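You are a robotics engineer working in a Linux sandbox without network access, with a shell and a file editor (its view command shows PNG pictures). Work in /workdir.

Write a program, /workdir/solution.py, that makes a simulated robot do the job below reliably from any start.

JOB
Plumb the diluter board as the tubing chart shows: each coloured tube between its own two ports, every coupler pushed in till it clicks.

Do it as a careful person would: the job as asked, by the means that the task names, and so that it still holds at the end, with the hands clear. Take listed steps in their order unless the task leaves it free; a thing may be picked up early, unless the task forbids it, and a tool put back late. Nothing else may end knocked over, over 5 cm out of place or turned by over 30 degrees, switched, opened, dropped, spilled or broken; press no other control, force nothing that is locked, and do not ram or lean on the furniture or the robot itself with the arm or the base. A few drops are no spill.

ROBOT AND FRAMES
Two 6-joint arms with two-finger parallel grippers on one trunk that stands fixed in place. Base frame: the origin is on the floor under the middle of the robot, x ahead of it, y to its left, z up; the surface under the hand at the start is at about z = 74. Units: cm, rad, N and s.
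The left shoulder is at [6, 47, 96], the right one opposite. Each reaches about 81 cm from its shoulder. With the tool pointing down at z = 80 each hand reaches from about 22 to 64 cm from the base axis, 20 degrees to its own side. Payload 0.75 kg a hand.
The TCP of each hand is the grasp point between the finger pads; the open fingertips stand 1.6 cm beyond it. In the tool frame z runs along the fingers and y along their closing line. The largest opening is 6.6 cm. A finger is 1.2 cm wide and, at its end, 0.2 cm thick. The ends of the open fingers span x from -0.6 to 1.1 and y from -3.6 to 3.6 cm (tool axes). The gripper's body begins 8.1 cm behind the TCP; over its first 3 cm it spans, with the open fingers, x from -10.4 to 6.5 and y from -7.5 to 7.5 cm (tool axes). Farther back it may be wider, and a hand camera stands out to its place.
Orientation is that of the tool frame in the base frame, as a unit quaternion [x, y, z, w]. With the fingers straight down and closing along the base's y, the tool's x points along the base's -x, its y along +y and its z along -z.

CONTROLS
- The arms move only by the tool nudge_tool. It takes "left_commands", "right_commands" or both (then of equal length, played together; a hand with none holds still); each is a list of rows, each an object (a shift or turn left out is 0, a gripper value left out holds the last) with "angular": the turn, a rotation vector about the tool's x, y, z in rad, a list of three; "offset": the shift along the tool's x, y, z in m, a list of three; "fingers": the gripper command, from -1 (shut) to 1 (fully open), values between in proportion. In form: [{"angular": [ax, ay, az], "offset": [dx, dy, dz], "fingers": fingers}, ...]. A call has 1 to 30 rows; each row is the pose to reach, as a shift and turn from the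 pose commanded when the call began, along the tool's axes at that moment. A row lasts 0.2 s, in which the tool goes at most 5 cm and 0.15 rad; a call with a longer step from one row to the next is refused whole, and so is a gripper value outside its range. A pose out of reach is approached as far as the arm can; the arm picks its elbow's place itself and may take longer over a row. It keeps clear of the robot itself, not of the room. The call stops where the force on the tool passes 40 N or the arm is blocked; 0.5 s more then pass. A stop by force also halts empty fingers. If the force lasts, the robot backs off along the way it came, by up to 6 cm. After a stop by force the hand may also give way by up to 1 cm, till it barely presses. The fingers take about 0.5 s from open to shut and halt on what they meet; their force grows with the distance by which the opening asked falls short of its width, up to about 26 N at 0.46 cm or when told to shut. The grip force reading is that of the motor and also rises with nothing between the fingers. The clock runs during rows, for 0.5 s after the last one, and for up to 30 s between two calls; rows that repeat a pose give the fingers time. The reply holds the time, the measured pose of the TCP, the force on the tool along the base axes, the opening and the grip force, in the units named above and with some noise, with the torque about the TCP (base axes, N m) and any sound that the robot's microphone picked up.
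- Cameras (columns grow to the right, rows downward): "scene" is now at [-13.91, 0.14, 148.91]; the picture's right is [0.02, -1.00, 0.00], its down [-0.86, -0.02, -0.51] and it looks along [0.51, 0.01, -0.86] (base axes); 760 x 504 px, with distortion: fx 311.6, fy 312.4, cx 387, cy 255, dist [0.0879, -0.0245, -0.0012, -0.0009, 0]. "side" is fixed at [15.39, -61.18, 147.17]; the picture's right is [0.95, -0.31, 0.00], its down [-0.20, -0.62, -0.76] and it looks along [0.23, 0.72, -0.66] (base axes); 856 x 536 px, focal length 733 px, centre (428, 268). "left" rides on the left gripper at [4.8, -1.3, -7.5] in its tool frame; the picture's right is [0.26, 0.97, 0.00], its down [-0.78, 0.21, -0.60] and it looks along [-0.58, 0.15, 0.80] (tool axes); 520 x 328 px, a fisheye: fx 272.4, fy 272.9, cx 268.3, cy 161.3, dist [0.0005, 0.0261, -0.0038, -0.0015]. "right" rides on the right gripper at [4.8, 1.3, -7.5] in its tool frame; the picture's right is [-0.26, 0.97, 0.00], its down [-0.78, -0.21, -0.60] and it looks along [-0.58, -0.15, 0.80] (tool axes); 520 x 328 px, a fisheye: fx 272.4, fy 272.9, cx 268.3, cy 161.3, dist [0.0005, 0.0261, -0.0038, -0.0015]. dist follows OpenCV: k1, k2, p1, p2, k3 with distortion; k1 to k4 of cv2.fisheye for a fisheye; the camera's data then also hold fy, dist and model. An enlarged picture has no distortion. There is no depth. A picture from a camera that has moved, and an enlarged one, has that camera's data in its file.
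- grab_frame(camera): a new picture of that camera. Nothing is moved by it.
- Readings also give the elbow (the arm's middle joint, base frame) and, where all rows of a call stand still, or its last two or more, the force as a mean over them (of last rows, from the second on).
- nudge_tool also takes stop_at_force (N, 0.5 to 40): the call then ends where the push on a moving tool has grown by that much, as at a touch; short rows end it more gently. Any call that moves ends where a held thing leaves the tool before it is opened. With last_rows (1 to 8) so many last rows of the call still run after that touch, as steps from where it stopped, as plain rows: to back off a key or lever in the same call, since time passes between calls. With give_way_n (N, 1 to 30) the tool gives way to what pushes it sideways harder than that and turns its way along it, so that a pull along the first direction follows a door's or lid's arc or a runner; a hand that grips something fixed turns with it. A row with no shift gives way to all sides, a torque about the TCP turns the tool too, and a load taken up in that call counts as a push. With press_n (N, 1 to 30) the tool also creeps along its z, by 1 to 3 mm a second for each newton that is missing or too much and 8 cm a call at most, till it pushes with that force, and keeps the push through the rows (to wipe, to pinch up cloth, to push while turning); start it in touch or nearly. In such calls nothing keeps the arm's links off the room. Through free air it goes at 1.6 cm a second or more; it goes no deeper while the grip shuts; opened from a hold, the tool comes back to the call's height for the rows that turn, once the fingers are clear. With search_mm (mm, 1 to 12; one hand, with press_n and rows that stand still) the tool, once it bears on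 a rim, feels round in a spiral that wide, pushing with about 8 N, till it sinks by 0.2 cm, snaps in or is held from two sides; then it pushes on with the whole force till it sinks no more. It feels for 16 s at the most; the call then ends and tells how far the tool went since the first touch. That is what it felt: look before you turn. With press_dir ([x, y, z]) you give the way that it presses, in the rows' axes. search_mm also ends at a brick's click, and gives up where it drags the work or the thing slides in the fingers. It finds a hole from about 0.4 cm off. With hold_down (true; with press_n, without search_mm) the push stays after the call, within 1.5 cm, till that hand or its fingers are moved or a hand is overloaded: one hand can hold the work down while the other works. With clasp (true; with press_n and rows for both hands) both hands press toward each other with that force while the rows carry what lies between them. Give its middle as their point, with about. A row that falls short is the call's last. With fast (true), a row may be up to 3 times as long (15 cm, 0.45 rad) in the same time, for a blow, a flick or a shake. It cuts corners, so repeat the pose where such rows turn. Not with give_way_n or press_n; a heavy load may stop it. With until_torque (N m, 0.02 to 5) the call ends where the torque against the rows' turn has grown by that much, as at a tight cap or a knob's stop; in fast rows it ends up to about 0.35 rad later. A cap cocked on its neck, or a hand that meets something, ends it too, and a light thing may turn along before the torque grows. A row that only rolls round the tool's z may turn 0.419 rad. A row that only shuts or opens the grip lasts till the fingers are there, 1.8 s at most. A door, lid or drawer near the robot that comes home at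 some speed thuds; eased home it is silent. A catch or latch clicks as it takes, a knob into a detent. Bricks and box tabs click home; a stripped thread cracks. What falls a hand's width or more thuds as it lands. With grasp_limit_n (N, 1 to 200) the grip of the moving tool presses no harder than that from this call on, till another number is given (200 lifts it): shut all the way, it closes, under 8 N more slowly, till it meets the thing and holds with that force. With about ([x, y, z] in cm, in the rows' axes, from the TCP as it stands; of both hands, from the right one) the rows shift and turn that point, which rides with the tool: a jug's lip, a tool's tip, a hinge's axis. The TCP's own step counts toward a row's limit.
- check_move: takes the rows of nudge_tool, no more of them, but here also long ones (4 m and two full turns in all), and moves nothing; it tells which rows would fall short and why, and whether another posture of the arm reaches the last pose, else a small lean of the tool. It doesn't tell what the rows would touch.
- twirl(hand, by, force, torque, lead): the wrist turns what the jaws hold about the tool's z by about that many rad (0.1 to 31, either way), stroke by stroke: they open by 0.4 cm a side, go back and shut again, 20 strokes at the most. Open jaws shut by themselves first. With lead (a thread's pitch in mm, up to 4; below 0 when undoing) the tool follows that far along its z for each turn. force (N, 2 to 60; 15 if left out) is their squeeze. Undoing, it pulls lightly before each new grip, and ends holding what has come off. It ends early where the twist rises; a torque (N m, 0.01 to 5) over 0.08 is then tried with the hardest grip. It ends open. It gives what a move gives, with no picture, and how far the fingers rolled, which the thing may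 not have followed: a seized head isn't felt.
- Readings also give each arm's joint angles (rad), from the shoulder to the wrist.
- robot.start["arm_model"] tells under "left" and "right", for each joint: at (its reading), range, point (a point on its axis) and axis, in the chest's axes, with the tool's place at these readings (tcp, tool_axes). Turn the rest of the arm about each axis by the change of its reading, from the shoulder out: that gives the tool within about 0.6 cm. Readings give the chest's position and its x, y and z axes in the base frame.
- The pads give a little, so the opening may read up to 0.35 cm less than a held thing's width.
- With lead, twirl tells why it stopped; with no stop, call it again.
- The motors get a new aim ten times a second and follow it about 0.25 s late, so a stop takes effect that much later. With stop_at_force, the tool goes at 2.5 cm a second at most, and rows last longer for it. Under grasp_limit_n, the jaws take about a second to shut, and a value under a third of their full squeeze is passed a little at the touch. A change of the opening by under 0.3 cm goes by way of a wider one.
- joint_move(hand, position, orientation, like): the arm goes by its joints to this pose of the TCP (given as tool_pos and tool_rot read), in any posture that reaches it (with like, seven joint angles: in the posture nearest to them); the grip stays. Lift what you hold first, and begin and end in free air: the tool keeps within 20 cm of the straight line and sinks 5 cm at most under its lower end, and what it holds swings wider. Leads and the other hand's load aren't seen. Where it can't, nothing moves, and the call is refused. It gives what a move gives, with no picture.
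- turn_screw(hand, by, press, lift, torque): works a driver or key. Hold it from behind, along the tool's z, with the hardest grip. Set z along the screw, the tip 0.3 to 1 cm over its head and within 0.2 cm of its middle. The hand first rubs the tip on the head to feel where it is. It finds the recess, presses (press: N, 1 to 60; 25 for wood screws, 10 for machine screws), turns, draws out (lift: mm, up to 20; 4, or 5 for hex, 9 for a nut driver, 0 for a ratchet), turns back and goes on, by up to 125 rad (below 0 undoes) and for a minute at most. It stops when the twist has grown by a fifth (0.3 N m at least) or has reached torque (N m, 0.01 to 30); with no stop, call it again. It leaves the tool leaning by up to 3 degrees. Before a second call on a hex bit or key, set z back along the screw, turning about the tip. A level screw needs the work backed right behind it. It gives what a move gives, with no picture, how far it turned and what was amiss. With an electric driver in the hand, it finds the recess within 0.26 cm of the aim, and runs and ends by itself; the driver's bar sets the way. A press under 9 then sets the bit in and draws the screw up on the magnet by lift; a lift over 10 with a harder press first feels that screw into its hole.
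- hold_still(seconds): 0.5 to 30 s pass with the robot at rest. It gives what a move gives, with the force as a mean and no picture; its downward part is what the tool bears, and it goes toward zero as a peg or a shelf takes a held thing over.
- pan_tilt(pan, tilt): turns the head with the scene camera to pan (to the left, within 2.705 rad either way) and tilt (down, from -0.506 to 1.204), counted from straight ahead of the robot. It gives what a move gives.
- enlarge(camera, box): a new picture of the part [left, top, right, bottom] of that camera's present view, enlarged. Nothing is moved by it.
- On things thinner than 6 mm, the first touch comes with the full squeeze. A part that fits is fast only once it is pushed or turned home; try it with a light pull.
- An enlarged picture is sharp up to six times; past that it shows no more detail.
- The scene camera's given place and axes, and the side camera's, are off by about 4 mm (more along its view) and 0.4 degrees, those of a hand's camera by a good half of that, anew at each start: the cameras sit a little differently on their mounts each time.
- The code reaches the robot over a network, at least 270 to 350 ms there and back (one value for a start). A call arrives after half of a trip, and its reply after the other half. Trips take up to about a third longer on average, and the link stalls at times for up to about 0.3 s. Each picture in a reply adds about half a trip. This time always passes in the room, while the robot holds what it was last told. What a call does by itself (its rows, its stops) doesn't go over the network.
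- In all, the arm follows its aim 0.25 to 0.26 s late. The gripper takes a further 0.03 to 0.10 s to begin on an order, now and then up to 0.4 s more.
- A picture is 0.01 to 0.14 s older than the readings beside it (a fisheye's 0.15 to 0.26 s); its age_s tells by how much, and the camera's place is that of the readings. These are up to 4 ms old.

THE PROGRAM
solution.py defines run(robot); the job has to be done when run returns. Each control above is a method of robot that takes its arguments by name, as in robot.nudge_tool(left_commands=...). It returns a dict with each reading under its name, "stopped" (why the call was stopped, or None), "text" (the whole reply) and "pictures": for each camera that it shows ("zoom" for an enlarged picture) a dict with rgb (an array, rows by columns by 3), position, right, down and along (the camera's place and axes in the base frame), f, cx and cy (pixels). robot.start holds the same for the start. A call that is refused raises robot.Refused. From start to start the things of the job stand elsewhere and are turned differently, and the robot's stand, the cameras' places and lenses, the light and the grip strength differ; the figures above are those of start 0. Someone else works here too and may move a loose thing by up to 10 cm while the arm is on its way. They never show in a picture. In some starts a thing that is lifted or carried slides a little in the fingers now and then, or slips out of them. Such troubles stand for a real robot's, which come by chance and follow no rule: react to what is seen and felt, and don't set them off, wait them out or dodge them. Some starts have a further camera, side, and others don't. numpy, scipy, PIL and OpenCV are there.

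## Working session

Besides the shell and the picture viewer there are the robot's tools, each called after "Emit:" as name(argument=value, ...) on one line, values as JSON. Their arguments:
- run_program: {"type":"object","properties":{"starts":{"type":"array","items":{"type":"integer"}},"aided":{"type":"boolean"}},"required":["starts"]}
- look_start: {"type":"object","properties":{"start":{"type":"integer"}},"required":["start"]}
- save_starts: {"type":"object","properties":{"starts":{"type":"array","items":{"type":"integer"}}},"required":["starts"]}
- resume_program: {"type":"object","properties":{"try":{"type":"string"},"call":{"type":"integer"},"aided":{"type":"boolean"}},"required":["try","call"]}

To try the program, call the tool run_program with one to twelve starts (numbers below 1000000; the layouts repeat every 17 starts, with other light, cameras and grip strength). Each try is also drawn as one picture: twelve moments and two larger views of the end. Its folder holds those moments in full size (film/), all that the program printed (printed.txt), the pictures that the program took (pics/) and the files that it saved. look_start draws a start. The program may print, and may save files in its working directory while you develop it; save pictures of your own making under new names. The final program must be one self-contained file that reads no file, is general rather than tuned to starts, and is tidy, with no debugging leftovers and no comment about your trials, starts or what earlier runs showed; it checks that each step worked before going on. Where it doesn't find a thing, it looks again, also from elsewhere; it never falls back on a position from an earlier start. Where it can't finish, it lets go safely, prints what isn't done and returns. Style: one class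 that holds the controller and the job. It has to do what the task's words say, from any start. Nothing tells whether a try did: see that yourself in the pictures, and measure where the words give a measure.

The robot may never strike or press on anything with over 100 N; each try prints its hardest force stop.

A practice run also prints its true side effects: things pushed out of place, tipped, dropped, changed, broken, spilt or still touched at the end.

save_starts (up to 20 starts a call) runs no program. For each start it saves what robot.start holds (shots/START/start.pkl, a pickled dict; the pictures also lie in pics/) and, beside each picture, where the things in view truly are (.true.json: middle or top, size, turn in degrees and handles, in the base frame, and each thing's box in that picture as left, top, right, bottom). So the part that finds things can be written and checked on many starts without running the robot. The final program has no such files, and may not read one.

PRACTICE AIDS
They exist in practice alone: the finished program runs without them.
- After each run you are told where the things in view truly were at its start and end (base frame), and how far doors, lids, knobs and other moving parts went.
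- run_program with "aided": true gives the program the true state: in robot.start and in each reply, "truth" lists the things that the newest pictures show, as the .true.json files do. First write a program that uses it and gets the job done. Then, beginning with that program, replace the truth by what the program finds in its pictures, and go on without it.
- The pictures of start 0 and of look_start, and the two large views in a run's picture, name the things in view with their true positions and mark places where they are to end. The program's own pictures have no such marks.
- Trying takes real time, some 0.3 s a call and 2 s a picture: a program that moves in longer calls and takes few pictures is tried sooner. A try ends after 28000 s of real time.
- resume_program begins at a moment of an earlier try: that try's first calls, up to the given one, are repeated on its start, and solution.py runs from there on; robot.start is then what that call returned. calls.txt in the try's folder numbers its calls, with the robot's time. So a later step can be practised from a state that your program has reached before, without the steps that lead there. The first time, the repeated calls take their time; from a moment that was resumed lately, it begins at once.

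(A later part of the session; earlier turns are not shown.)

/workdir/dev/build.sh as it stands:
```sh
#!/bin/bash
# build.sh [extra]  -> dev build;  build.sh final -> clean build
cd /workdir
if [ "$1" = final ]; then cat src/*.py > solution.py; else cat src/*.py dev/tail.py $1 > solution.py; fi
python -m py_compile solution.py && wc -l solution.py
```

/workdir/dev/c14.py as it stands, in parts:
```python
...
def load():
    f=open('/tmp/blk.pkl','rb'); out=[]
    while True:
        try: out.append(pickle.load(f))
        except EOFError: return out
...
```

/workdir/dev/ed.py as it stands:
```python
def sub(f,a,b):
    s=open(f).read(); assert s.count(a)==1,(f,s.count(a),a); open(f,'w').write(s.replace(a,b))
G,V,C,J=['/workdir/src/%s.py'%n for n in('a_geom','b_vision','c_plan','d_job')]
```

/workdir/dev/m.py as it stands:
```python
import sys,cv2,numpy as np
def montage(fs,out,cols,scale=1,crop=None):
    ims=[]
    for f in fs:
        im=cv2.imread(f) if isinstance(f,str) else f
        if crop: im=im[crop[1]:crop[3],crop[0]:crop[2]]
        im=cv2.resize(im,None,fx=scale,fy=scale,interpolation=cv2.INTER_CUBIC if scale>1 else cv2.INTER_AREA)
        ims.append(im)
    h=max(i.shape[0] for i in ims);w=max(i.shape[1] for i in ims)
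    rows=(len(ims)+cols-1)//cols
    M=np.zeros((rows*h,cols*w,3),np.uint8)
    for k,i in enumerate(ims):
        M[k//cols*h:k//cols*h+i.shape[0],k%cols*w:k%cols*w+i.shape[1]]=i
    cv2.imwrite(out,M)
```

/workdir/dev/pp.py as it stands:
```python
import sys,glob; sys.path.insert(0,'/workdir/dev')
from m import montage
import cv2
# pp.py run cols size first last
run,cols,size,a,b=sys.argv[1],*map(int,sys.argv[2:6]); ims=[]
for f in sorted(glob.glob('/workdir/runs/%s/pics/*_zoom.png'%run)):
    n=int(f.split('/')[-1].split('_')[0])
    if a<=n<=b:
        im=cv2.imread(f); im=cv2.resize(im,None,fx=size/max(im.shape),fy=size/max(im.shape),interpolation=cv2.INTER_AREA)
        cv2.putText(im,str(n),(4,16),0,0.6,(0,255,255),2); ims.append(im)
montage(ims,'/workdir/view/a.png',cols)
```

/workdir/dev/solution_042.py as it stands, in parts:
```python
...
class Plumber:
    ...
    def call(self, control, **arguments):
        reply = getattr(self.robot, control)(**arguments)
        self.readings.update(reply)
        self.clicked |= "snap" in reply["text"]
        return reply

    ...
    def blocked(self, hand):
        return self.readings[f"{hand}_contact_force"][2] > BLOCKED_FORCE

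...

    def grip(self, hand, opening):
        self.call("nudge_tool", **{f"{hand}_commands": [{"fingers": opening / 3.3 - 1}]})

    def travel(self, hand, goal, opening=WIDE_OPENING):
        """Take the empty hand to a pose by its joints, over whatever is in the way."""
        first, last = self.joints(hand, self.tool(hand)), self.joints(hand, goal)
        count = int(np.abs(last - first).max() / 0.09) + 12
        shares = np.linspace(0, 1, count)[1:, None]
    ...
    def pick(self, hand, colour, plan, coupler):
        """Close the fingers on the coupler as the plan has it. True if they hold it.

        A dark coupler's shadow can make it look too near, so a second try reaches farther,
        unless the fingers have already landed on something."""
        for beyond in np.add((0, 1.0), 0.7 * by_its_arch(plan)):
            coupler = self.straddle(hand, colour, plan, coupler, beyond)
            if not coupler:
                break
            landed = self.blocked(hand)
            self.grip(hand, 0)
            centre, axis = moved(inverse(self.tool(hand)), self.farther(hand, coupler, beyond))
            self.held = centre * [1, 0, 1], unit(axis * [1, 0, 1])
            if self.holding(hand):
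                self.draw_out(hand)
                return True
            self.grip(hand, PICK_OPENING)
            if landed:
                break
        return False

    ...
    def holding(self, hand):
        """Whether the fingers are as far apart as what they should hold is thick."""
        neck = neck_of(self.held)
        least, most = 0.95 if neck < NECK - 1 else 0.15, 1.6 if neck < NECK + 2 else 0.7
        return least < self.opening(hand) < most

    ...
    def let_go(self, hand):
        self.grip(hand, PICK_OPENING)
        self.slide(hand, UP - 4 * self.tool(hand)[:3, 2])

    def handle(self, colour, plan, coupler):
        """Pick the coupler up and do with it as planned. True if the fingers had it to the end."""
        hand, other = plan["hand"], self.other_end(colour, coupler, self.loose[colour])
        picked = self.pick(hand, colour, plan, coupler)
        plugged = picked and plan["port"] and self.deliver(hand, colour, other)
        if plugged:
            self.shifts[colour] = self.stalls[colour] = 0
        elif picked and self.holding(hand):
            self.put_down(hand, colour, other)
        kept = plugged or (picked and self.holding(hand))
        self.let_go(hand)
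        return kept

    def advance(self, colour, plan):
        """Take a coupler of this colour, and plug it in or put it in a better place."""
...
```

View /workdir/view/fin44.png

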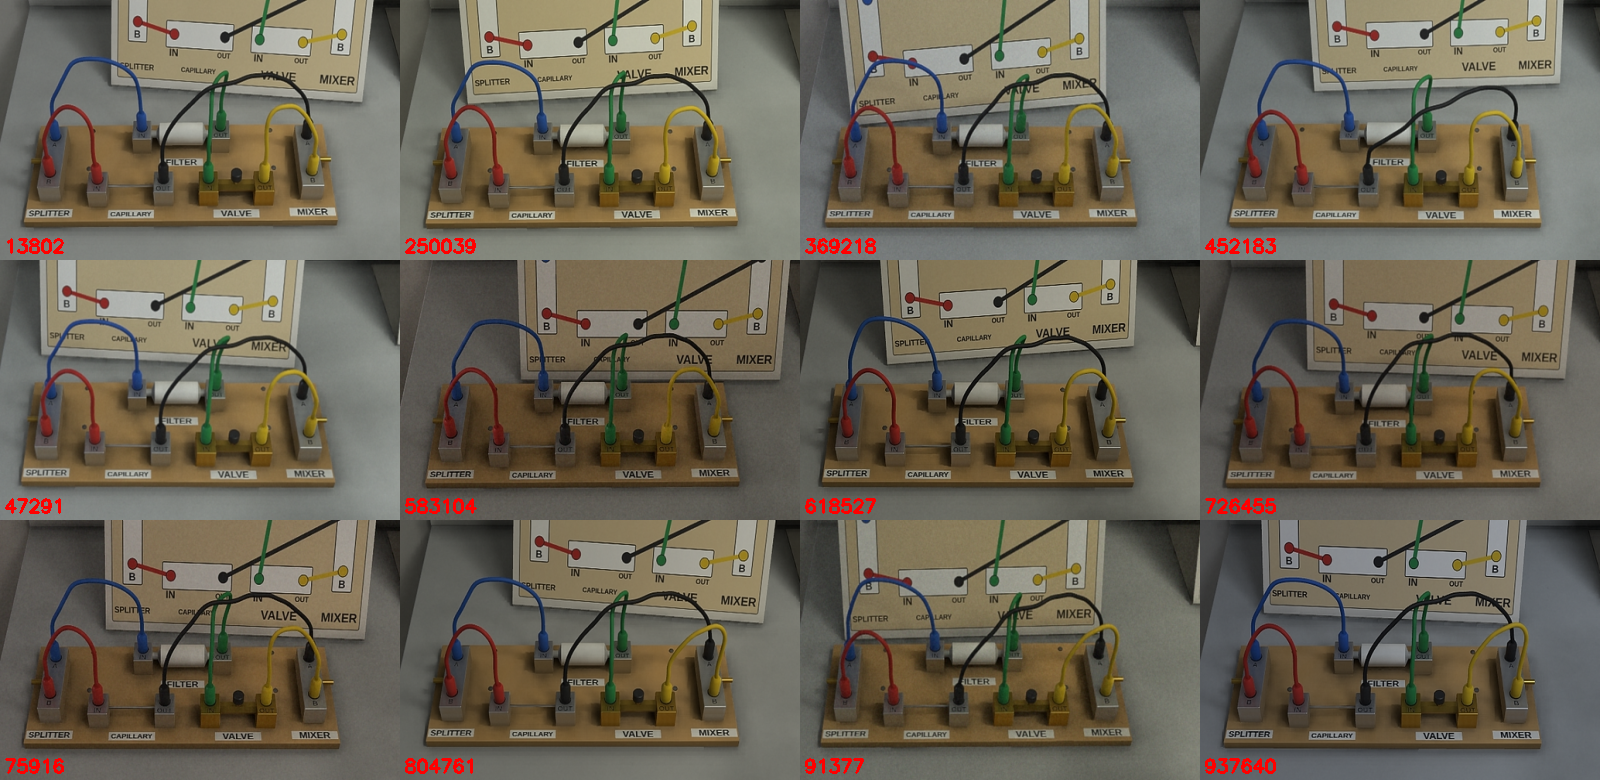

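```bash
cd /workdir; ls runs/044_start91377/pics | grep zoom.png | sed -n 22,42p | tr '\n' ' '; python dev/pp.py 044_start91377 4 380 88 134; cat dev/r38.py | head -30
```

```text
087_zoom.png 090_zoom.png 092_zoom.png 094_zoom.png 103_zoom.png 108_zoom.png 111_zoom.png 113_zoom.png 115_zoom.png 121_zoom.png 125_zoom.png 131_zoom.png 133_zoom.png 139_zoom.png 147_zoom.png 151_zoom.png 153_zoom.png 157_zoom.png 160_zoom.png 162_zoom.png 168_zoom.png 
RESUME=('038_start850008',CALL) if 'CALL' in globals() else ('038_start850008',0)
def DEV_RUN(P):
    robot=P.robot
    lenses={c:robot.grab_frame(camera=c)['pictures'][c] for c in ('scene','left','right')}
    class R: start=dict(robot.start,pictures=lenses)
    P.__init__(R()); P.robot=robot
    P.find_board_and_chart()
    keep=dict(PORTS); full=dict(PORTS)
    port0=Plumber.port
    Plumber.port=lambda self,name,z=PORT_Z: port0(self,'capillary in' if name=='splitter A' else name,z)
    P.seated={'splitter A':'blue','filter in':'blue','valve in':'green'}
    for h in SIDE: P.calibrate(h); P.park(h)
    Plumber.port=port0
    note('drift',P.drift)
    P.length.update(blue=29.9,green=26.9,red=24.9,yellow=25.0,black=37.8)
    tries=dict.fromkeys(COLOURS,99); tries['green']=0
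    P.plumb(tries,9)
```

View /workdir/view/a.png

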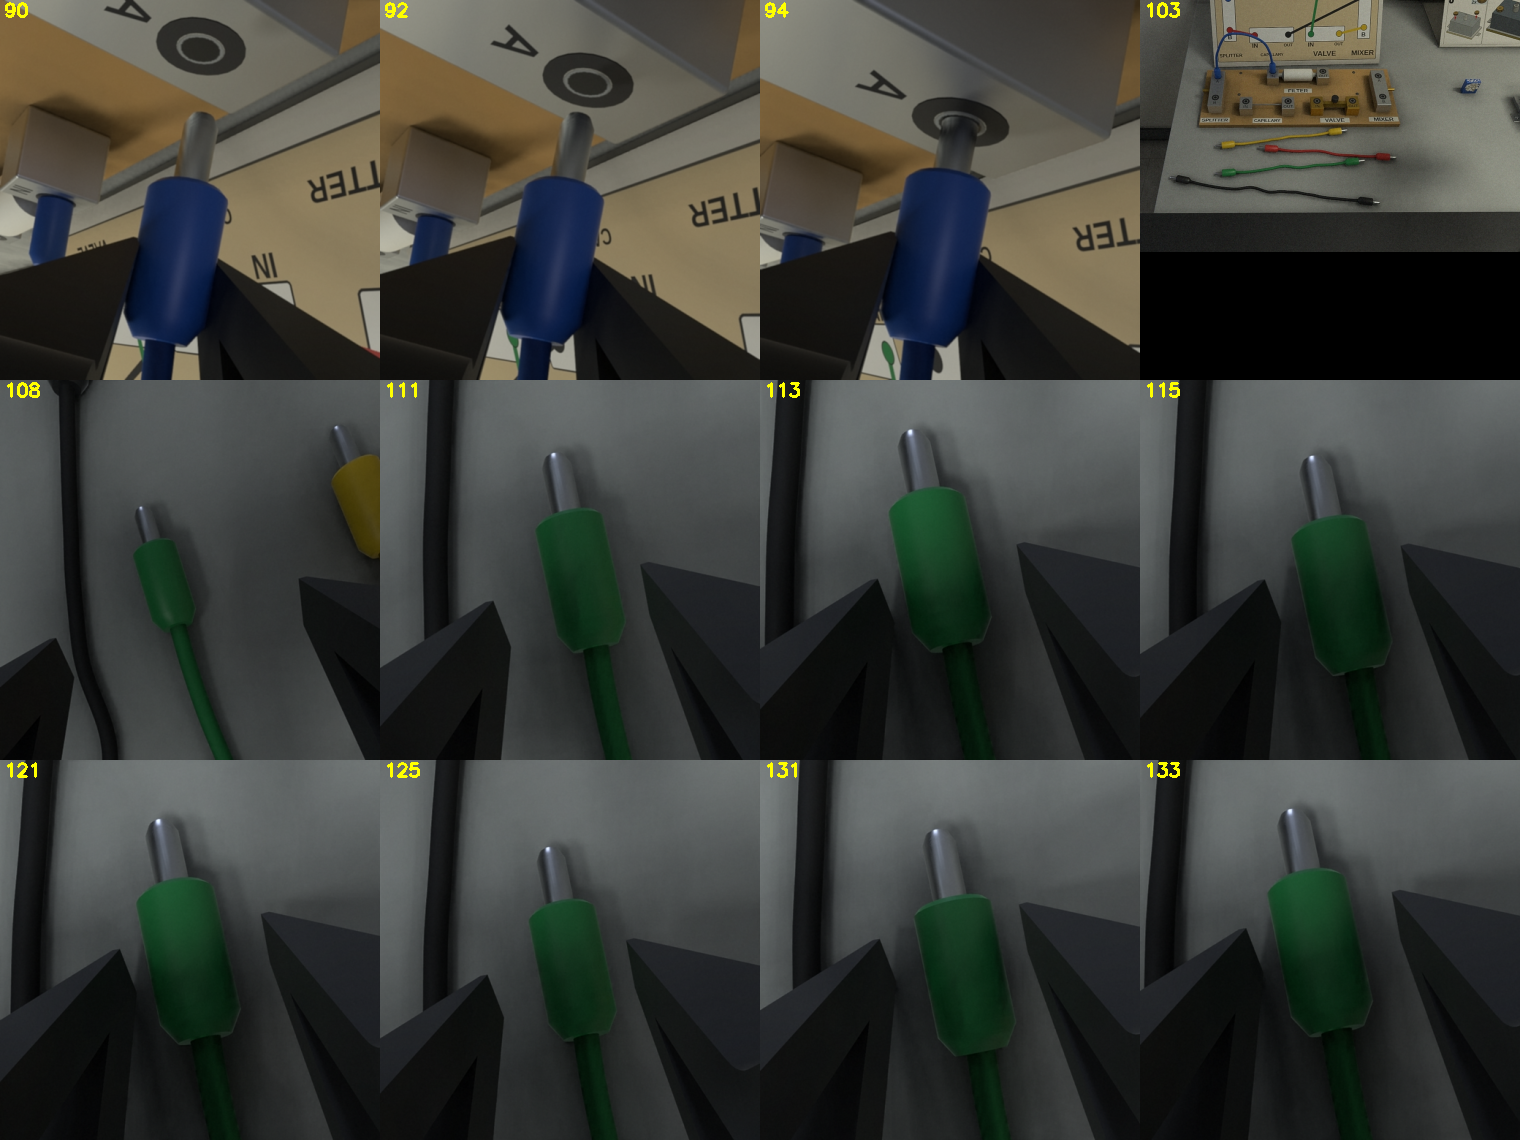

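```bash
cd /workdir; cmp solution.py dev/solution_042.py && cat > solution.py <<'E'
def run(robot):
    print(robot.start["stopped"])
    print(robot.start["text"][:1200])
E
```

```text
(no output)
```

Emit:
resume_program(try="044_start91377", call=97)

```text
start 91377: the program ran to its end; ended at 220 s after 0 calls; force stops 1, the hardest at 40 N; side effects: none; picture: runs/045_start91377/film.png
truly, at the start (base frame, cm): black tube middle [26.7, 1.8, 74.3]; black coupler middle [29.1, 20.6, 74.7], turned -8.0 degrees; black coupler middle [23.9, -17.0, 74.7], turned -8.0 degrees; blue tube middle [28.8, -10.0, 74.3]; blue coupler middle [29.2, 5.0, 74.7], turned -2.0 degrees; blue coupler middle [28.2, -25.0, 74.7], turned -2.0 degrees; green tube middle [31.8, -1.9, 74.4]; green coupler middle [30.3, 11.6, 74.7], turned 5.0 degrees; green coupler middle [32.9, -15.3, 74.7], turned 5.0 degrees; red tube middle [35.2, -9.6, 74.4]; red coupler middle [36.3, 2.9, 74.7], turned -5.0 degrees; red coupler middle [34.0, -22.0, 74.7], turned -5.0 degrees; yellow tube middle [39.0, -0.1, 74.4]; yellow coupler middle [37.1, 12.3, 74.7], turned 8.0 degrees; yellow coupler middle [40.7, -12.5, 74.7], turned 8.0 degrees
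truly, at the end (base frame, cm): black tube middle [26.3, 1.9, 74.3]; black coupler middle [29.0, 20.7, 74.7], turned -13.0 degrees; black coupler middle [23.9, -16.9, 74.7], turned -8.0 degrees; blue tube middle [55.3, 8.8, 86.4]; blue coupler middle [54.2, 15.0, 78.7], turned 21.0 degrees; blue coupler middle [55.8, 2.0, 78.7], turned -83.0 degrees; green tube middle [31.7, -1.8, 74.4]; green coupler middle [30.3, 11.7, 74.7], turned 4.0 degrees; green coupler middle [32.9, -15.2, 74.7], turned 6.0 degrees; red tube middle [35.2, -9.6, 74.4]; red coupler middle [36.3, 2.9, 74.7], turned -5.0 degrees; red coupler middle [34.0, -22.0, 74.7], turned -5.0 degrees; yellow tube middle [39.0, -0.1, 74.4]; yellow coupler middle [37.1, 12.3, 74.7], turned 8.0 degrees; yellow coupler middle [40.7, -12.5, 74.7], turned 8.0 degrees; tubing chart middle [70.9, -3.9, 87.3], turned -89.0 degrees
stopped in row 1 (right hand): the force on the tool passed its limit at 40 N (the readings are from after the stop); the commanded pose is now the measured one
t: 220.0
left_tool_pos: [28.86, 45.0, 101.83]
left_tool_rot: [0.0, 1.0, 0.002, 0.001]
left_contact_force: [0.3, -1.4, -0.1]
left_mean force: [1.15, -0.63, -0.32]
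left_wrist_torque: [-0.01, 0.0, 0.03]
left_grip_width: 4.95
left_finger_force: 0.1
left_joint angles: [0.091, -0.421, 0.0, 2.126, -0.003, 1.435, 0.091]
left_elbow: [-0.79, 47.61, 125.8]
right_tool_pos: [29.62, 10.15, 75.18]
right_tool_rot: [0.608, 0.707, 0.256, -0.255]
right_contact_force: [-1.4, -1.7, 1.5]
right_mean force: [-3.19, -8.07, 8.65]
right_wrist_torque: [0.09, -0.04, -0.13]
right_grip_width: 1.91
right_finger_force: 0.1
right_joint angles: [1.059, 0.916, 0.0, 1.367, 1.094, 0.431, 1.553]
right_elbow: [19.4, -23.11, 109.51]
right joints allow a turn about the tool's z of: [1.396, -4.538]
chest position: [-0.02, -0.01, 96.01]
chest axes: [[1.0, 0.0, 0.0], [0.0, 1.0, 0.0], [0.0, 0.0, 1.0]]
head pan, tilt: [0.002, 0.848]
stops so far: 1, the hardest at 40 N
stopped in row 1 (right hand): the force on the tool passed its limit at 40 N (the readings are from after the stop); the commanded pose is now the measured one
```

```bash
cd /workdir; cp dev/solution_042.py solution.py; md5sum solution.py
```

```text
1589b43635d4153ac2f095a464de71f5  solution.py
```

```bash
cd /workdir; python - <<'E'
exec(open('dev/ed.py').read())
sub(J,'''    def grip(self, hand, opening):
        self.call("nudge_tool", **{f"{hand}_commands": [{"fingers": opening / 3.3 - 1}]})
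''','''    def grip(self, hand, opening):
        """Open or shut the fingers. False if they were stopped."""
        reply = self.call("nudge_tool", **{f"{hand}_commands": [{"fingers": opening / 3.3 - 1}]})
        if reply["stopped"]:
            self.command[hand] = None
        return not reply["stopped"]
''')
sub(J,'''            landed = self.blocked(hand)
            self.grip(hand, 0)
''','''            landed = self.blocked(hand)
            landed |= not self.grip(hand, 0)
''')
sub(J,'''        kept = plugged or (picked and self.holding(hand))
        self.let_go(hand)
''','''        kept = plugged or (picked and self.holding(hand))
        if picked and not kept:
            print(f"A {colour} coupler slipped out of the fingers; looking for it again.")
        self.let_go(hand)
''')
E
dev/build.sh final; cp solution.py dev/solution_046.py; rm -rf src_v13; cp -r src src_v13; diff dev/solution_042.py solution.py; awk 'length>100' solution.py | wc -l; md5sum solution.py; grep -n "self.grip(" solution.py
```

```text
1897 solution.py
1094c1094,1098
<         self.call("nudge_tool", **{f"{hand}_commands": [{"fingers": opening / 3.3 - 1}]})
---
>         """Open or shut the fingers. False if they were stopped."""
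>         reply = self.call("nudge_tool", **{f"{hand}_commands": [{"fingers": opening / 3.3 - 1}]})
>         if reply["stopped"]:
>             self.command[hand] = None
>         return not reply["stopped"]
1675c1679
<             self.grip(hand, 0)
---
>             landed |= not self.grip(hand, 0)
1826a1831,1832
>         if picked and not kept:
>             print(f"A {colour} coupler slipped out of the fingers; looking for it again.")
0
fc0420dbeb78c5c5cda02458e10a2eea  solution.py
1679:            landed |= not self.grip(hand, 0)
1685:            self.grip(hand, PICK_OPENING)
1818:        self.grip(hand, PICK_OPENING)
```

Emit:
run_program(starts=[91377,425000,425001,425002,425003,425004,425005,425006,425007,425008,425009,425010])

```text
start 91377: the program ran to its end; ended at 816 s after 362 calls; force stops 0; side effects: none; picture: runs/046_start91377/film.png
truly, at the start (base frame, cm): black tube middle [26.7, 1.8, 74.3]; black coupler middle [29.1, 20.6, 74.7], turned -8.0 degrees; black coupler middle [23.9, -17.0, 74.7], turned -8.0 degrees; blue tube middle [28.8, -10.0, 74.3]; blue coupler middle [29.2, 5.0, 74.7], turned -2.0 degrees; blue coupler middle [28.2, -25.0, 74.7], turned -2.0 degrees; green tube middle [31.8, -1.9, 74.4]; green coupler middle [30.3, 11.6, 74.7], turned 5.0 degrees; green coupler middle [32.9, -15.3, 74.7], turned 5.0 degrees; red tube middle [35.2, -9.6, 74.4]; red coupler middle [36.3, 2.9, 74.7], turned -5.0 degrees; red coupler middle [34.0, -22.0, 74.7], turned -5.0 degrees; yellow tube middle [39.0, -0.1, 74.4]; yellow coupler middle [37.1, 12.3, 74.7], turned 8.0 degrees; yellow coupler middle [40.7, -12.5, 74.7], turned 8.0 degrees
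truly, at the end (base frame, cm): black tube middle [51.0, -12.3, 87.2]; black coupler middle [46.6, -1.5, 78.7], turned 4.0 degrees; black coupler middle [54.2, -23.0, 78.7], turned -137.0 degrees; blue tube middle [55.3, 8.8, 86.4]; blue coupler middle [54.2, 15.0, 78.7], turned 30.0 degrees; blue coupler middle [55.8, 2.0, 78.7], turned -83.0 degrees; green tube middle [51.6, -9.1, 85.9]; green coupler middle [46.6, -8.0, 78.7], turned -10.0 degrees; green coupler middle [55.8, -10.0, 78.7], turned -143.0 degrees; red tube middle [47.4, 11.1, 85.5]; red coupler middle [47.8, 15.0, 78.7], turned -75.0 degrees; red coupler middle [46.6, 8.0, 78.7], turned -115.0 degrees; yellow tube middle [47.6, -19.9, 85.5]; yellow coupler middle [46.6, -16.0, 78.7], turned -20.0 degrees; yellow coupler middle [47.8, -23.0, 78.7], turned -95.0 degrees; thumb nut middle [41.7, -57.8, 82.8], turned -90.0 degrees
All ten couplers clicked home.

start 425000: the program ran to its end; ended at 755 s after 321 calls; force stops 0; side effects: none; picture: runs/046_start425000/film.png
truly, at the start (base frame, cm): black tube middle [24.9, 11.6, 74.3]; black coupler middle [25.8, 30.6, 74.7], turned -3.0 degrees; black coupler middle [23.7, -7.3, 74.7], turned -3.0 degrees; blue tube middle [28.3, 4.3, 74.3]; blue coupler middle [27.8, 19.2, 74.7], turned 1.0 degrees; blue coupler middle [28.5, -10.7, 74.7], turned 1.0 degrees; green tube middle [32.4, 15.3, 74.4]; green coupler middle [34.0, 28.7, 74.7], turned -7.0 degrees; green coupler middle [30.6, 2.0, 74.7], turned -7.0 degrees; red tube middle [38.2, -5.2, 74.4]; red coupler middle [35.9, 7.1, 74.7], turned 10.0 degrees; red coupler middle [40.4, -17.5, 74.7], turned 10.0 degrees; yellow tube middle [40.1, 10.0, 74.4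]; yellow coupler middle [39.7, 22.5, 74.7], turned 1.0 degrees; yellow coupler middle [40.3, -2.5, 74.7], turned 1.0 degrees; crusted mirror middle [52.5, -35.0, 76.0], turned -90.0 degrees
truly, at the end (base frame, cm): black tube middle [50.8, -2.3, 87.2]; black coupler middle [46.6, 8.5, 78.7], turned -57.0 degrees; black coupler middle [54.2, -13.0, 78.7], turned -158.0 degrees; blue tube middle [55.2, 18.1, 86.3]; blue coupler middle [54.2, 25.0, 78.7], turned -50.0 degrees; blue coupler middle [55.8, 12.0, 78.7], turned 172.0 degrees; green tube middle [51.7, 1.0, 85.8]; green coupler middle [46.6, 2.0, 78.7], turned -66.0 degrees; green coupler middle [55.8, 0.0, 78.7], turned -125.0 degrees; red tube middle [47.2, 21.0, 85.5]; red coupler middle [47.8, 25.0, 78.7], turned -87.0 degrees; red coupler middle [46.6, 18.0, 78.7], turned -126.0 degrees; yellow tube middle [47.7, -9.9, 85.5]; yellow coupler middle [46.6, -6.0, 78.7], turned -14.0 degrees; yellow coupler middle [47.8, -13.0, 78.7], turned -105.0 degrees; thumb nut middle [41.7, -47.8, 82.8], turned -90.0 degrees
A yellow coupler slipped out of the fingers; looking for it again.
All ten couplers clicked home.

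start 425001: the program ran to its end; ended at 790 s after 344 calls; force stops 0; side effects: none; picture: runs/046_start425001/film.png
truly, at the start (base frame, cm): black tube middle [30.9, -5.6, 74.3]; black coupler middle [29.5, 13.4, 74.7], turned 4.0 degrees; black coupler middle [31.9, -24.6, 74.7], turned 4.0 degrees; blue tube middle [33.0, -1.4, 74.3]; blue coupler middle [33.2, 13.6, 74.7], turned -1.0 degrees; blue coupler middle [32.6, -16.4, 74.7], turned -1.0 degrees; green tube middle [37.0, 5.9, 74.4]; green coupler middle [37.4, 19.4, 74.7], turned -2.0 degrees; green coupler middle [36.4, -7.6, 74.7], turned -2.0 degrees; red tube middle [38.4, -6.3, 74.4]; red coupler middle [39.1, 6.2, 74.7], turned -4.0 degrees; red coupler middle [37.4, -18.8, 74.7], turned -4.0 degrees; yellow tube middle [43.6, 11.1, 74.4]; yellow coupler middle [44.5, 23.6, 74.7], turned -5.0 degrees; yellow coupler middle [42.5, -1.3, 74.7], turned -5.0 degrees; thumb nut middle [46.7, -52.8, 82.8], turned -90.0 degrees
truly, at the end (base frame, cm): black tube middle [55.6, -6.8, 87.2]; black coupler middle [51.6, 3.5, 78.7], turned 77.0 degrees; black coupler middle [59.2, -18.0, 78.7], turned -88.0 degrees; blue tube middle [60.2, 13.1, 86.3]; blue coupler middle [59.2, 20.0, 78.7], turned -55.0 degrees; blue coupler middle [60.8, 7.0, 78.7], turned 175.0 degrees; green tube middle [56.5, -4.1, 85.9]; green coupler middle [51.6, -3.0, 78.7], turned -54.0 degrees; green coupler middle [60.8, -5.0, 78.7], turned -86.0 degrees; red tube middle [52.5, 15.9, 85.5]; red coupler middle [52.8, 20.0, 78.7], turned -67.0 degrees; red coupler middle [51.6, 13.0, 78.7], turned -117.0 degrees; yellow tube middle [52.4, -13.9, 85.5]; yellow coupler middle [51.6, -11.0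, 78.7], turned -21.0 degrees; yellow coupler middle [52.8, -18.0, 78.7], turned -68.0 degrees; thumb nut middle [46.7, -52.8, 82.8], turned -90.0 degrees
All ten couplers clicked home.

start 425002: the program ran to its end; ended at 854 s after 380 calls; force stops 0; side effects: none; picture: runs/046_start425002/film.png
truly, at the start (base frame, cm): black tube middle [26.7, 1.8, 74.3]; black coupler middle [29.1, 20.6, 74.7], turned -8.0 degrees; black coupler middle [23.9, -17.0, 74.7], turned -8.0 degrees; blue tube middle [28.8, -10.0, 74.3]; blue coupler middle [29.2, 5.0, 74.7], turned -2.0 degrees; blue coupler middle [28.2, -25.0, 74.7], turned -2.0 degrees; green tube middle [31.8, -1.9, 74.4]; green coupler middle [30.3, 11.6, 74.7], turned 5.0 degrees; green coupler middle [32.9, -15.3, 74.7], turned 5.0 degrees; red tube middle [35.2, -9.6, 74.4]; red coupler middle [36.3, 2.9, 74.7], turned -5.0 degrees; red coupler middle [34.0, -22.0, 74.7], turned -5.0 degrees; yellow tube middle [39.0, -0.1, 74.4]; yellow coupler middle [37.1, 12.3, 74.7], turned 8.0 degrees; yellow coupler middle [40.7, -12.5, 74.7], turned 8.0 degrees; crusted mirror middle [52.5, -45.0, 76.0], turned -90.0 degrees
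truly, at the end (base frame, cm): black tube middle [50.7, -12.4, 87.2]; black coupler middle [46.6, -1.5, 78.8], turned -56.0 degrees; black coupler middle [54.2, -23.0, 78.7], turned -148.0 degrees; blue tube middle [55.4, 8.7, 86.4]; blue coupler middle [54.2, 15.0, 78.7], turned 0.0 degrees; blue coupler middle [55.8, 2.0, 78.7], turned -82.0 degrees; green tube middle [51.4, -9.2, 85.9]; green coupler middle [46.6, -8.0, 78.7], turned -55.0 degrees; green coupler middle [55.8, -10.0, 78.7], turned -106.0 degrees; red tube middle [47.2, 11.1, 85.5]; red coupler middle [47.8, 15.0, 78.7], turned -74.0 degrees; red coupler middle [46.6, 8.0, 78.7], turned -117.0 degrees; yellow tube middle [47.4, -19.0, 85.5]; yellow coupler middle [46.6, -16.0, 78.7], turned -24.0 degrees; yellow coupler middle [47.8, -23.0, 78.7], turned -63.0 degrees; thumb nut middle [41.7, -57.8, 82.8], turned -90.0 degrees
All ten couplers clicked home.

start 425003: the program ran to its end; ended at 746 s after 337 calls; force stops 0; side effects: none; picture: runs/046_start425003/film.png
truly, at the start (base frame, cm): black tube middle [28.6, 7.2, 74.3]; black coupler middle [28.1, 26.2, 74.7], turned 1.0 degrees; black coupler middle [28.7, -11.8, 74.7], turned 1.0 degrees; blue tube middle [32.4, -4.2, 74.3]; blue coupler middle [33.8, 10.8, 74.7], turned -6.0 degrees; blue coupler middle [30.8, -19.1, 74.7], turned -6.0 degrees; green tube middle [38.1, 10.2, 74.4]; green coupler middle [38.8, 23.6, 74.7], turned -4.0 degrees; green coupler middle [37.2, -3.3, 74.7], turned -4.0 degrees; red tube middle [43.8, -13.6, 74.4]; red coupler middle [42.3, -1.2, 74.7], turned 9.0 degrees; red coupler middle [43.7, -26.1, 74.7], turned -4.0 degrees; yellow tube middle [40.6, -2.6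, 74.4]; yellow coupler middle [43.8, 9.5, 74.7], turned -15.0 degrees; yellow coupler middle [37.3, -14.6, 74.7], turned -15.0 degrees; crusted mirror middle [57.5, -40.0, 76.0], turned -90.0 degrees
truly, at the end (base frame, cm): black tube middle [55.9, -7.1, 87.3]; black coupler middle [51.6, 3.5, 78.7], turned 3.0 degrees; black coupler middle [59.2, -18.0, 78.7], turned -88.0 degrees; blue tube middle [60.0, 13.2, 86.4]; blue coupler middle [59.2, 20.0, 78.7], turned -55.0 degrees; blue coupler middle [60.8, 7.0, 78.7], turned 170.0 degrees; green tube middle [56.7, -4.1, 85.9]; green coupler middle [51.6, -3.0, 78.7], turned -53.0 degrees; green coupler middle [60.8, -5.0, 78.7], turned -108.0 degrees; red tube middle [52.5, 16.0, 85.5]; red coupler middle [52.8, 20.0, 78.7], turned -66.0 degrees; red coupler middle [51.6, 13.0, 78.7], turned -119.0 degrees; yellow tube middle [52.5, -13.9, 85.5]; yellow coupler middle [51.6, -11.0, 78.7], turned 12.0 degrees; yellow coupler middle [52.8, -18.0, 78.7], turned -76.0 degrees; thumb nut middle [46.7, -52.8, 82.8], turned -90.0 degrees
All ten couplers clicked home.

start 425004: the program ran to its end; ended at 885 s after 375 calls; force stops 0; side effects: none; picture: runs/046_start425004/film.png
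truly, at the start (base frame, cm): black tube middle [23.4, -1.1, 74.3]; black coupler middle [23.7, 17.9, 74.7], turned -1.0 degrees; black coupler middle [22.8, -20.1, 74.7], turned -1.0 degrees; blue tube middle [29.0, -3.5, 74.3]; blue coupler middle [27.3, 11.4, 74.7], turned 6.0 degrees; blue coupler middle [30.4, -18.4, 74.7], turned 6.0 degrees; green tube middle [30.2, 5.9, 74.4]; green coupler middle [28.1, 19.2, 74.7], turned 9.0 degrees; green coupler middle [32.1, -7.5, 74.7], turned 9.0 degrees; red tube middle [36.5, -5.4, 74.4]; red coupler middle [35.4, 7.1, 74.7], turned 5.0 degrees; red coupler middle [37.5, -17.8, 74.7], turned 5.0 degrees; yellow tube middle [40.1, 8.3, 74.4]; yellow coupler middle [41.4, 20.7, 74.7], turned -7.0 degrees; yellow coupler middle [38.6, -4.1, 74.7], turned -7.0 degrees; crusted mirror middle [52.5, -40.0, 76.0], turned -90.0 degrees
truly, at the end (base frame, cm): black tube middle [50.6, -6.9, 87.2]; black coupler middle [46.6, 3.5, 78.7], turned 70.0 degrees; black coupler middle [54.2, -18.0, 78.7], turned -81.0 degrees; blue tube middle [55.2, 13.0, 86.3]; blue coupler middle [54.2, 20.0, 78.7], turned -59.0 degrees; blue coupler middle [55.8, 7.0, 78.7], turned 173.0 degrees; green tube middle [51.5, -3.9, 85.9]; green coupler middle [46.6, -3.0, 78.7], turned -57.0 degrees; green coupler middle [55.8, -5.0, 78.7], turned -91.0 degrees; red tube middle [47.4, 15.9, 85.5]; red coupler middle [47.8, 20.0, 78.7], turned -79.0 degrees; red coupler middle [46.6, 13.0, 78.7], turned -132.0 degrees; yellow tube middle [47.4, -14.0, 85.5]; yellow coupler middle [46.6, -11.0, 78.7], turned -25.0 degrees; yellow coupler middle [47.8, -18.0, 78.7], turned -60.0 degrees; thumb nut middle [41.7, -52.8, 82.8], turned -90.0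 degrees
All ten couplers clicked home.

start 425005: the program ran to its end; ended at 766 s after 324 calls; force stops 0; side effects: none; picture: runs/046_start425005/film.png
truly, at the start (base frame, cm): black tube middle [30.0, 1.5, 74.3]; black coupler middle [30.6, 20.5, 74.7], turned -2.0 degrees; black coupler middle [29.0, -17.4, 74.7], turned -2.0 degrees; blue tube middle [36.7, -10.4, 74.3]; blue coupler middle [33.0, 4.2, 74.7], turned 14.0 degrees; blue coupler middle [40.2, -25.0, 74.7], turned 14.0 degrees; green tube middle [35.8, 10.7, 74.4]; green coupler middle [35.3, 24.2, 74.7], turned 2.0 degrees; green coupler middle [36.1, -2.8, 74.7], turned 2.0 degrees; red tube middle [40.6, -4.9, 74.4]; red coupler middle [40.8, 7.6, 74.7], turned -1.0 degrees; red coupler middle [40.2, -17.4, 74.7], turned -1.0 degrees; yellow tube middle [43.3, 9.0, 74.4]; yellow coupler middle [41.4, 21.3, 74.7], turned 9.0 degrees; yellow coupler middle [45.1, -3.4, 74.7], turned 9.0 degrees
truly, at the end (base frame, cm): black tube middle [55.7, -6.9, 87.2]; black coupler middle [51.6, 3.5, 78.7], turned 88.0 degrees; black coupler middle [59.2, -18.0, 78.7], turned -91.0 degrees; blue tube middle [60.1, 13.1, 86.3]; blue coupler middle [59.2, 20.0, 78.7], turned -50.0 degrees; blue coupler middle [60.8, 7.0, 78.7], turned 161.0 degrees; green tube middle [56.6, -4.1, 85.9]; green coupler middle [51.6, -3.0, 78.7], turned -55.0 degrees; green coupler middle [60.8, -5.0, 78.7], turned -109.0 degrees; red tube middle [52.6, 16.1, 85.5]; red coupler middle [52.8, 20.0, 78.7], turned -19.0 degrees; red coupler middle [51.6, 13.0, 78.7], turned -165.0 degrees; yellow tube middle [52.3, -13.9, 85.5]; yellow coupler middle [51.6, -11.0, 78.7], turned -8.0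 degrees; yellow coupler middle [52.8, -18.0, 78.7], turned -72.0 degrees; thumb nut middle [46.7, -52.8, 82.8], turned -90.0 degrees
All ten couplers clicked home.

start 425006: the program ran to its end; ended at 717 s after 312 calls; force stops 0; side effects: none; picture: runs/046_start425006/film.png
truly, at the start (base frame, cm): black tube middle [22.7, -1.5, 74.3]; black coupler middle [22.3, 17.4, 74.7], turned 1.0 degrees; black coupler middle [22.8, -20.6, 74.7], turned 1.0 degrees; blue tube middle [28.1, 1.5, 74.3]; blue coupler middle [26.2, 16.4, 74.7], turned 6.0 degrees; blue coupler middle [29.6, -13.4, 74.7], turned 6.0 degrees; green tube middle [32.4, 15.4, 74.4]; green coupler middle [33.3, 28.8, 74.7], turned -4.0 degrees; green coupler middle [31.3, 1.9, 74.7], turned -4.0 degrees; red tube middle [36.6, 0.4, 74.4]; red coupler middle [36.4, 12.9, 74.7], turned 0.0 degrees; red coupler middle [36.6, -12.1, 74.7], turned 0.0 degrees; yellow tube middle [39.0, 16.2, 74.4]; yellow coupler middle [39.5, 28.7, 74.7], turned -2.0 degrees; yellow coupler middle [38.4, 3.7, 74.7], turned -2.0 degrees; crusted mirror middle [52.5, -35.0, 76.0], turned -90.0 degrees
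truly, at the end (base frame, cm): black tube middle [50.8, -1.9, 87.2]; black coupler middle [46.6, 8.5, 78.7], turned 65.0 degrees; black coupler middle [54.2, -13.0, 78.7], turned -81.0 degrees; blue tube middle [55.0, 18.2, 86.4]; blue coupler middle [54.2, 25.0, 78.7], turned -67.0 degrees; blue coupler middle [55.8, 12.0, 78.7], turned -176.0 degrees; green tube middle [51.6, 0.8, 85.9]; green coupler middle [46.6, 2.0, 78.7], turned -67.0 degrees; green coupler middle [55.8, 0.0, 78.7], turned -122.0 degrees; red tube middle [47.3, 21.0, 85.5]; red coupler middle [47.8, 25.0, 78.7], turned -80.0 degrees; red coupler middle [46.6, 18.0, 78.7], turned -132.0 degrees; yellow tube middle [47.4, -8.9, 85.5]; yellow coupler middle [46.6, -6.0, 78.7], turned -28.0 degrees; yellow coupler middle [47.8, -13.0, 78.7], turned -57.0 degrees; thumb nut middle [41.7, -47.8, 82.8], turned -90.0 degrees
All ten couplers clicked home.

start 425007: the program ran to its end; ended at 858 s after 362 calls; force stops 0; side effects: none; picture: runs/046_start425007/film.png
truly, at the start (base frame, cm): black tube middle [24.9, -0.2, 74.3]; black coupler middle [24.9, 18.8, 74.7], turned -1.0 degrees; black coupler middle [24.5, -19.2, 74.7], turned -1.0 degrees; blue tube middle [40.2, -12.6, 74.3]; blue coupler middle [41.3, 2.3, 74.7], turned -6.0 degrees; blue coupler middle [39.1, -27.6, 74.7], turned -4.0 degrees; green tube middle [34.5, 11.6, 74.6]; green coupler middle [39.1, 24.3, 74.7], turned -22.0 degrees; green coupler middle [29.3, -0.9, 74.7], turned 159.0 degrees; red tube middle [35.2, -9.5, 74.4]; red coupler middle [35.8, 3.0, 74.7], turned -3.0 degrees; red coupler middle [34.5, -22.0, 74.7], turned -3.0 degrees; yellow tube middle [34.9, 11.7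, 74.4]; yellow coupler middle [31.7, 23.8, 74.7], turned 15.0 degrees; yellow coupler middle [37.9, -0.4, 74.7], turned 14.0 degrees
truly, at the end (base frame, cm): black tube middle [50.7, -6.8, 87.2]; black coupler middle [46.6, 3.5, 78.7], turned 58.0 degrees; black coupler middle [54.2, -18.0, 78.7], turned -100.0 degrees; blue tube middle [55.2, 13.9, 86.4]; blue coupler middle [54.2, 20.0, 78.7], turned 45.0 degrees; blue coupler middle [55.8, 7.0, 78.7], turned -102.0 degrees; green tube middle [51.2, -4.5, 85.8]; green coupler middle [46.6, -3.0, 78.7], turned 26.0 degrees; green coupler middle [55.8, -5.0, 78.7], turned 146.0 degrees; red tube middle [47.3, 16.0, 85.5]; red coupler middle [47.8, 20.0, 78.7], turned -74.0 degrees; red coupler middle [46.6, 13.0, 78.7], turned -113.0 degrees; yellow tube middle [47.4, -14.0, 85.5]; yellow coupler middle [46.6, -11.0, 78.7], turned -5.0 degrees; yellow coupler middle [47.8, -18.0, 78.7], turned -66.0 degrees; thumb nut middle [41.7, -52.8, 82.8], turned -90.0 degrees
A blue coupler slipped out of the fingers; looking for it again.
All ten couplers clicked home.

start 425008: the program ran to its end; ended at 985 s after 418 calls; force stops 0; side effects: none; picture: runs/046_start425008/film.png
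truly, at the start (base frame, cm): black tube middle [28.6, -6.7, 74.3]; black coupler middle [29.2, 12.3, 74.7], turned -2.0 degrees; black coupler middle [27.7, -25.7, 74.7], turned -2.0 degrees; blue tube middle [35.2, -12.6, 74.3]; blue coupler middle [32.5, 2.2, 74.7], turned 10.0 degrees; blue coupler middle [37.7, -27.4, 74.7], turned 10.0 degrees; green tube middle [40.6, 6.8, 74.4]; green coupler middle [44.3, 19.8, 74.7], turned -17.0 degrees; green coupler middle [36.6, -6.1, 74.7], turned -16.0 degrees; red tube middle [40.9, -7.4, 74.6]; red coupler middle [36.4, 4.3, 74.7], turned 9.0 degrees; red coupler middle [44.8, -19.3, 74.7], turned 17.0 degrees; yellow tube middle [43.2, 0.1, 74.6]; yellow coupler middle [40.1, 12.2, 74.7], turned 3.0 degrees; yellow coupler middle [46.0, -12.1, 74.7], turned 13.0 degrees
truly, at the end (base frame, cm): black tube middle [55.8, -11.9, 87.2]; black coupler middle [51.6, -1.5, 78.7], turned 49.0 degrees; black coupler middle [59.2, -23.0, 78.7], turned -90.0 degrees; blue tube middle [60.0, 8.1, 86.3]; blue coupler middle [59.2, 15.0, 78.7], turned -47.0 degrees; blue coupler middle [60.7, 2.0, 78.7], turned 148.0 degrees; green tube middle [57.3, -8.0, 85.3]; green coupler middle [60.8, -10.0, 78.7], turned 92.0 degrees; green coupler middle [51.6, -8.0, 78.7], turned -79.0 degrees; red tube middle [51.9, 11.1, 85.4]; red coupler middle [52.8, 15.0, 78.7], turned 112.0 degrees; red coupler middle [51.6, 8.0, 78.7], turned 51.0 degrees; yellow tube middle [52.1, -19.9, 85.5]; yellow coupler middle [51.6, -16.0, 78.7], turned -103.0 degrees; yellow coupler middle [52.8, -23.0, 78.7], turned -37.0 degrees; thumb nut middle [46.7, -57.8, 82.8], turned -90.0 degrees
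All ten couplers clicked home.

start 425009: the program ran to its end; ended at 818 s after 361 calls; force stops 0; side effects: none; picture: runs/046_start425009/film.png
truly, at the start (base frame, cm): black tube middle [29.3, 6.5, 74.3]; black coupler middle [29.2, 25.5, 74.7], turned 0.0 degrees; black coupler middle [29.1, -12.5, 74.7], turned 0.0 degrees; blue tube middle [33.0, -0.7, 74.3]; blue coupler middle [31.9, 14.3, 74.7], turned 4.0 degrees; blue coupler middle [33.8, -15.7, 74.7], turned 4.0 degrees; green tube middle [37.4, 10.2, 74.4]; green coupler middle [38.1, 23.7, 74.7], turned -4.0 degrees; green coupler middle [36.5, -3.2, 74.7], turned -3.0 degrees; red tube middle [41.8, -4.6, 74.4]; red coupler middle [39.4, 7.7, 74.7], turned 9.0 degrees; red coupler middle [44.3, -16.9, 74.7], turned 12.0 degrees; yellow tube middle [43.9, 9.2, 74.4]; yellow coupler middle [42.2, 21.6, 74.7], turned 5.0 degrees; yellow coupler middle [46.2, -3.1, 74.7], turned 12.0 degrees; crusted mirror middle [57.5, -35.0, 76.0], turned -90.0 degrees
truly, at the end (base frame, cm): black tube middle [55.8, -2.3, 87.3]; black coupler middle [51.6, 8.5, 78.7], turned -58.0 degrees; black coupler middle [59.2, -13.0, 78.7], turned -132.0 degrees; blue tube middle [60.1, 18.2, 86.4]; blue coupler middle [59.2, 25.0, 78.7], turned -60.0 degrees; blue coupler middle [60.7, 12.0, 78.7], turned -170.0 degrees; green tube middle [56.7, 0.9, 85.8]; green coupler middle [51.6, 2.0, 78.7], turned -58.0 degrees; green coupler middle [60.8, 0.0, 78.7], turned -127.0 degrees; red tube middle [52.4, 21.0, 85.5]; red coupler middle [52.8, 25.0, 78.7], turned -71.0 degrees; red coupler middle [51.6, 18.0, 78.7], turned -110.0 degrees; yellow tube middle [52.7, -10.0, 85.5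]; yellow coupler middle [51.6, -6.0, 78.7], turned 2.0 degrees; yellow coupler middle [52.8, -13.0, 78.7], turned -122.0 degrees; thumb nut middle [46.7, -47.8, 82.8], turned -90.0 degrees
All ten couplers clicked home.

start 425010: the program ran to its end; ended at 800 s after 360 calls; force stops 0; side effects: none; picture: runs/046_start425010/film.png
truly, at the start (base frame, cm): black tube middle [28.1, -2.3, 74.3]; black coupler middle [28.2, 16.7, 74.7], turned -1.0 degrees; black coupler middle [27.7, -21.3, 74.7], turned -1.0 degrees; blue tube middle [32.4, 2.4, 74.3]; blue coupler middle [32.6, 17.4, 74.7], turned -1.0 degrees; blue coupler middle [32.0, -12.6, 74.7], turned -1.0 degrees; green tube middle [39.5, 10.6, 74.4]; green coupler middle [41.3, 24.0, 74.7], turned -8.0 degrees; green coupler middle [37.4, -2.7, 74.7], turned -8.0 degrees; red tube middle [40.2, -7.5, 74.4]; red coupler middle [40.6, 4.9, 74.7], turned -2.0 degrees; red coupler middle [39.7, -20.0, 74.7], turned -2.0 degrees; yellow tube middle [44.6, 2.7, 74.4]; yellow coupler middle [44.7, 15.2, 74.7], turned 0.0 degrees; yellow coupler middle [44.5, -9.8, 74.7], turned 0.0 degrees; crusted mirror middle [57.5, -40.0, 76.0], turned -90.0 degrees
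truly, at the end (base frame, cm): black tube middle [55.7, -6.8, 87.2]; black coupler middle [51.6, 3.5, 78.7], turned 101.0 degrees; black coupler middle [59.2, -18.0, 78.7], turned -93.0 degrees; blue tube middle [60.0, 13.1, 86.4]; blue coupler middle [59.2, 20.0, 78.7], turned -53.0 degrees; blue coupler middle [60.8, 7.0, 78.7], turned 164.0 degrees; green tube middle [56.4, -4.1, 85.9]; green coupler middle [51.6, -3.0, 78.7], turned -55.0 degrees; green coupler middle [60.8, -5.0, 78.7], turned -68.0 degrees; red tube middle [52.6, 16.0, 85.5]; red coupler middle [52.8, 20.0, 78.7], turned -63.0 degrees; red coupler middle [51.6, 13.0, 78.7], turned -124.0 degrees; yellow tube middle [52.5, -14.0, 85.5]; yellow coupler middle [51.6, -11.0, 78.7], turned -31.0 degrees; yellow coupler middle [52.8, -18.0, 78.7], turned -70.0 degrees; thumb nut middle [46.7, -52.8, 82.8], turned -90.0 degrees
All ten couplers clicked home.
```

```bash
cd /workdir; cat > dev/slip.py <<'E'
import sys,glob,json
for run in sys.argv[1:]:
    fs=sorted(glob.glob('/workdir/runs/%s/pics/*_zoom.json'%run)); out=[]
    for f in fs:
        n=int(f.split('/')[-1][:3]); out.append(('\n [%d]'%n) if json.load(open(f))['position'][2]>130 else str(n))
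    print(run,*out)
E
python dev/slip.py 046_start425000 046_start425007
```

```text
046_start425000 
 [9] 
 [10] 14 15 21 22 
 [25] 29 31 36 42 45 47 50 
 [59] 64 66 69 73 76 79 81 
 [90] 94 96 98 102 105 107 109 
 [118] 122 124 127 131 133 139 141 146 149 151 
 [158] 161 163 167 169 171 175 178 182 184 
 [192] 196 198 200 204 207 209 211 
 [219] 223 225 230 
 [238] 242 244 246 250 253 256 258 
 [265] 269 271 273 275 278 280 285 287 
 [294] 298 300 302 
 [309] 312 314 318 321 323 326 328 
 [335] 339 341 344 347 349 354 357 359 
 [367] 
 [368] 
 [369]
046_start425007 
 [9] 
 [10] 14 15 21 22 
 [25] 30 32 35 
 [44] 49 51 55 57 63 66 70 73 
 [81] 85 87 89 93 95 101 103 
 [112] 117 119 123 128 130 134 136 
 [144] 147 150 152 154 156 160 163 167 171 173 
 [181] 184 186 191 195 198 202 204 
 [212] 215 217 220 222 225 227 231 234 
 [241] 245 247 249 
 [256] 259 261 263 268 270 275 279 281 
 [289] 293 295 298 300 303 306 311 316 321 323 
 [330] 334 336 341 343 
 [350] 353 355 358 363 365 368 370 372 
 [379] 384 386 388 391 393 398 400 402 
 [410] 
 [411] 
 [412]
```

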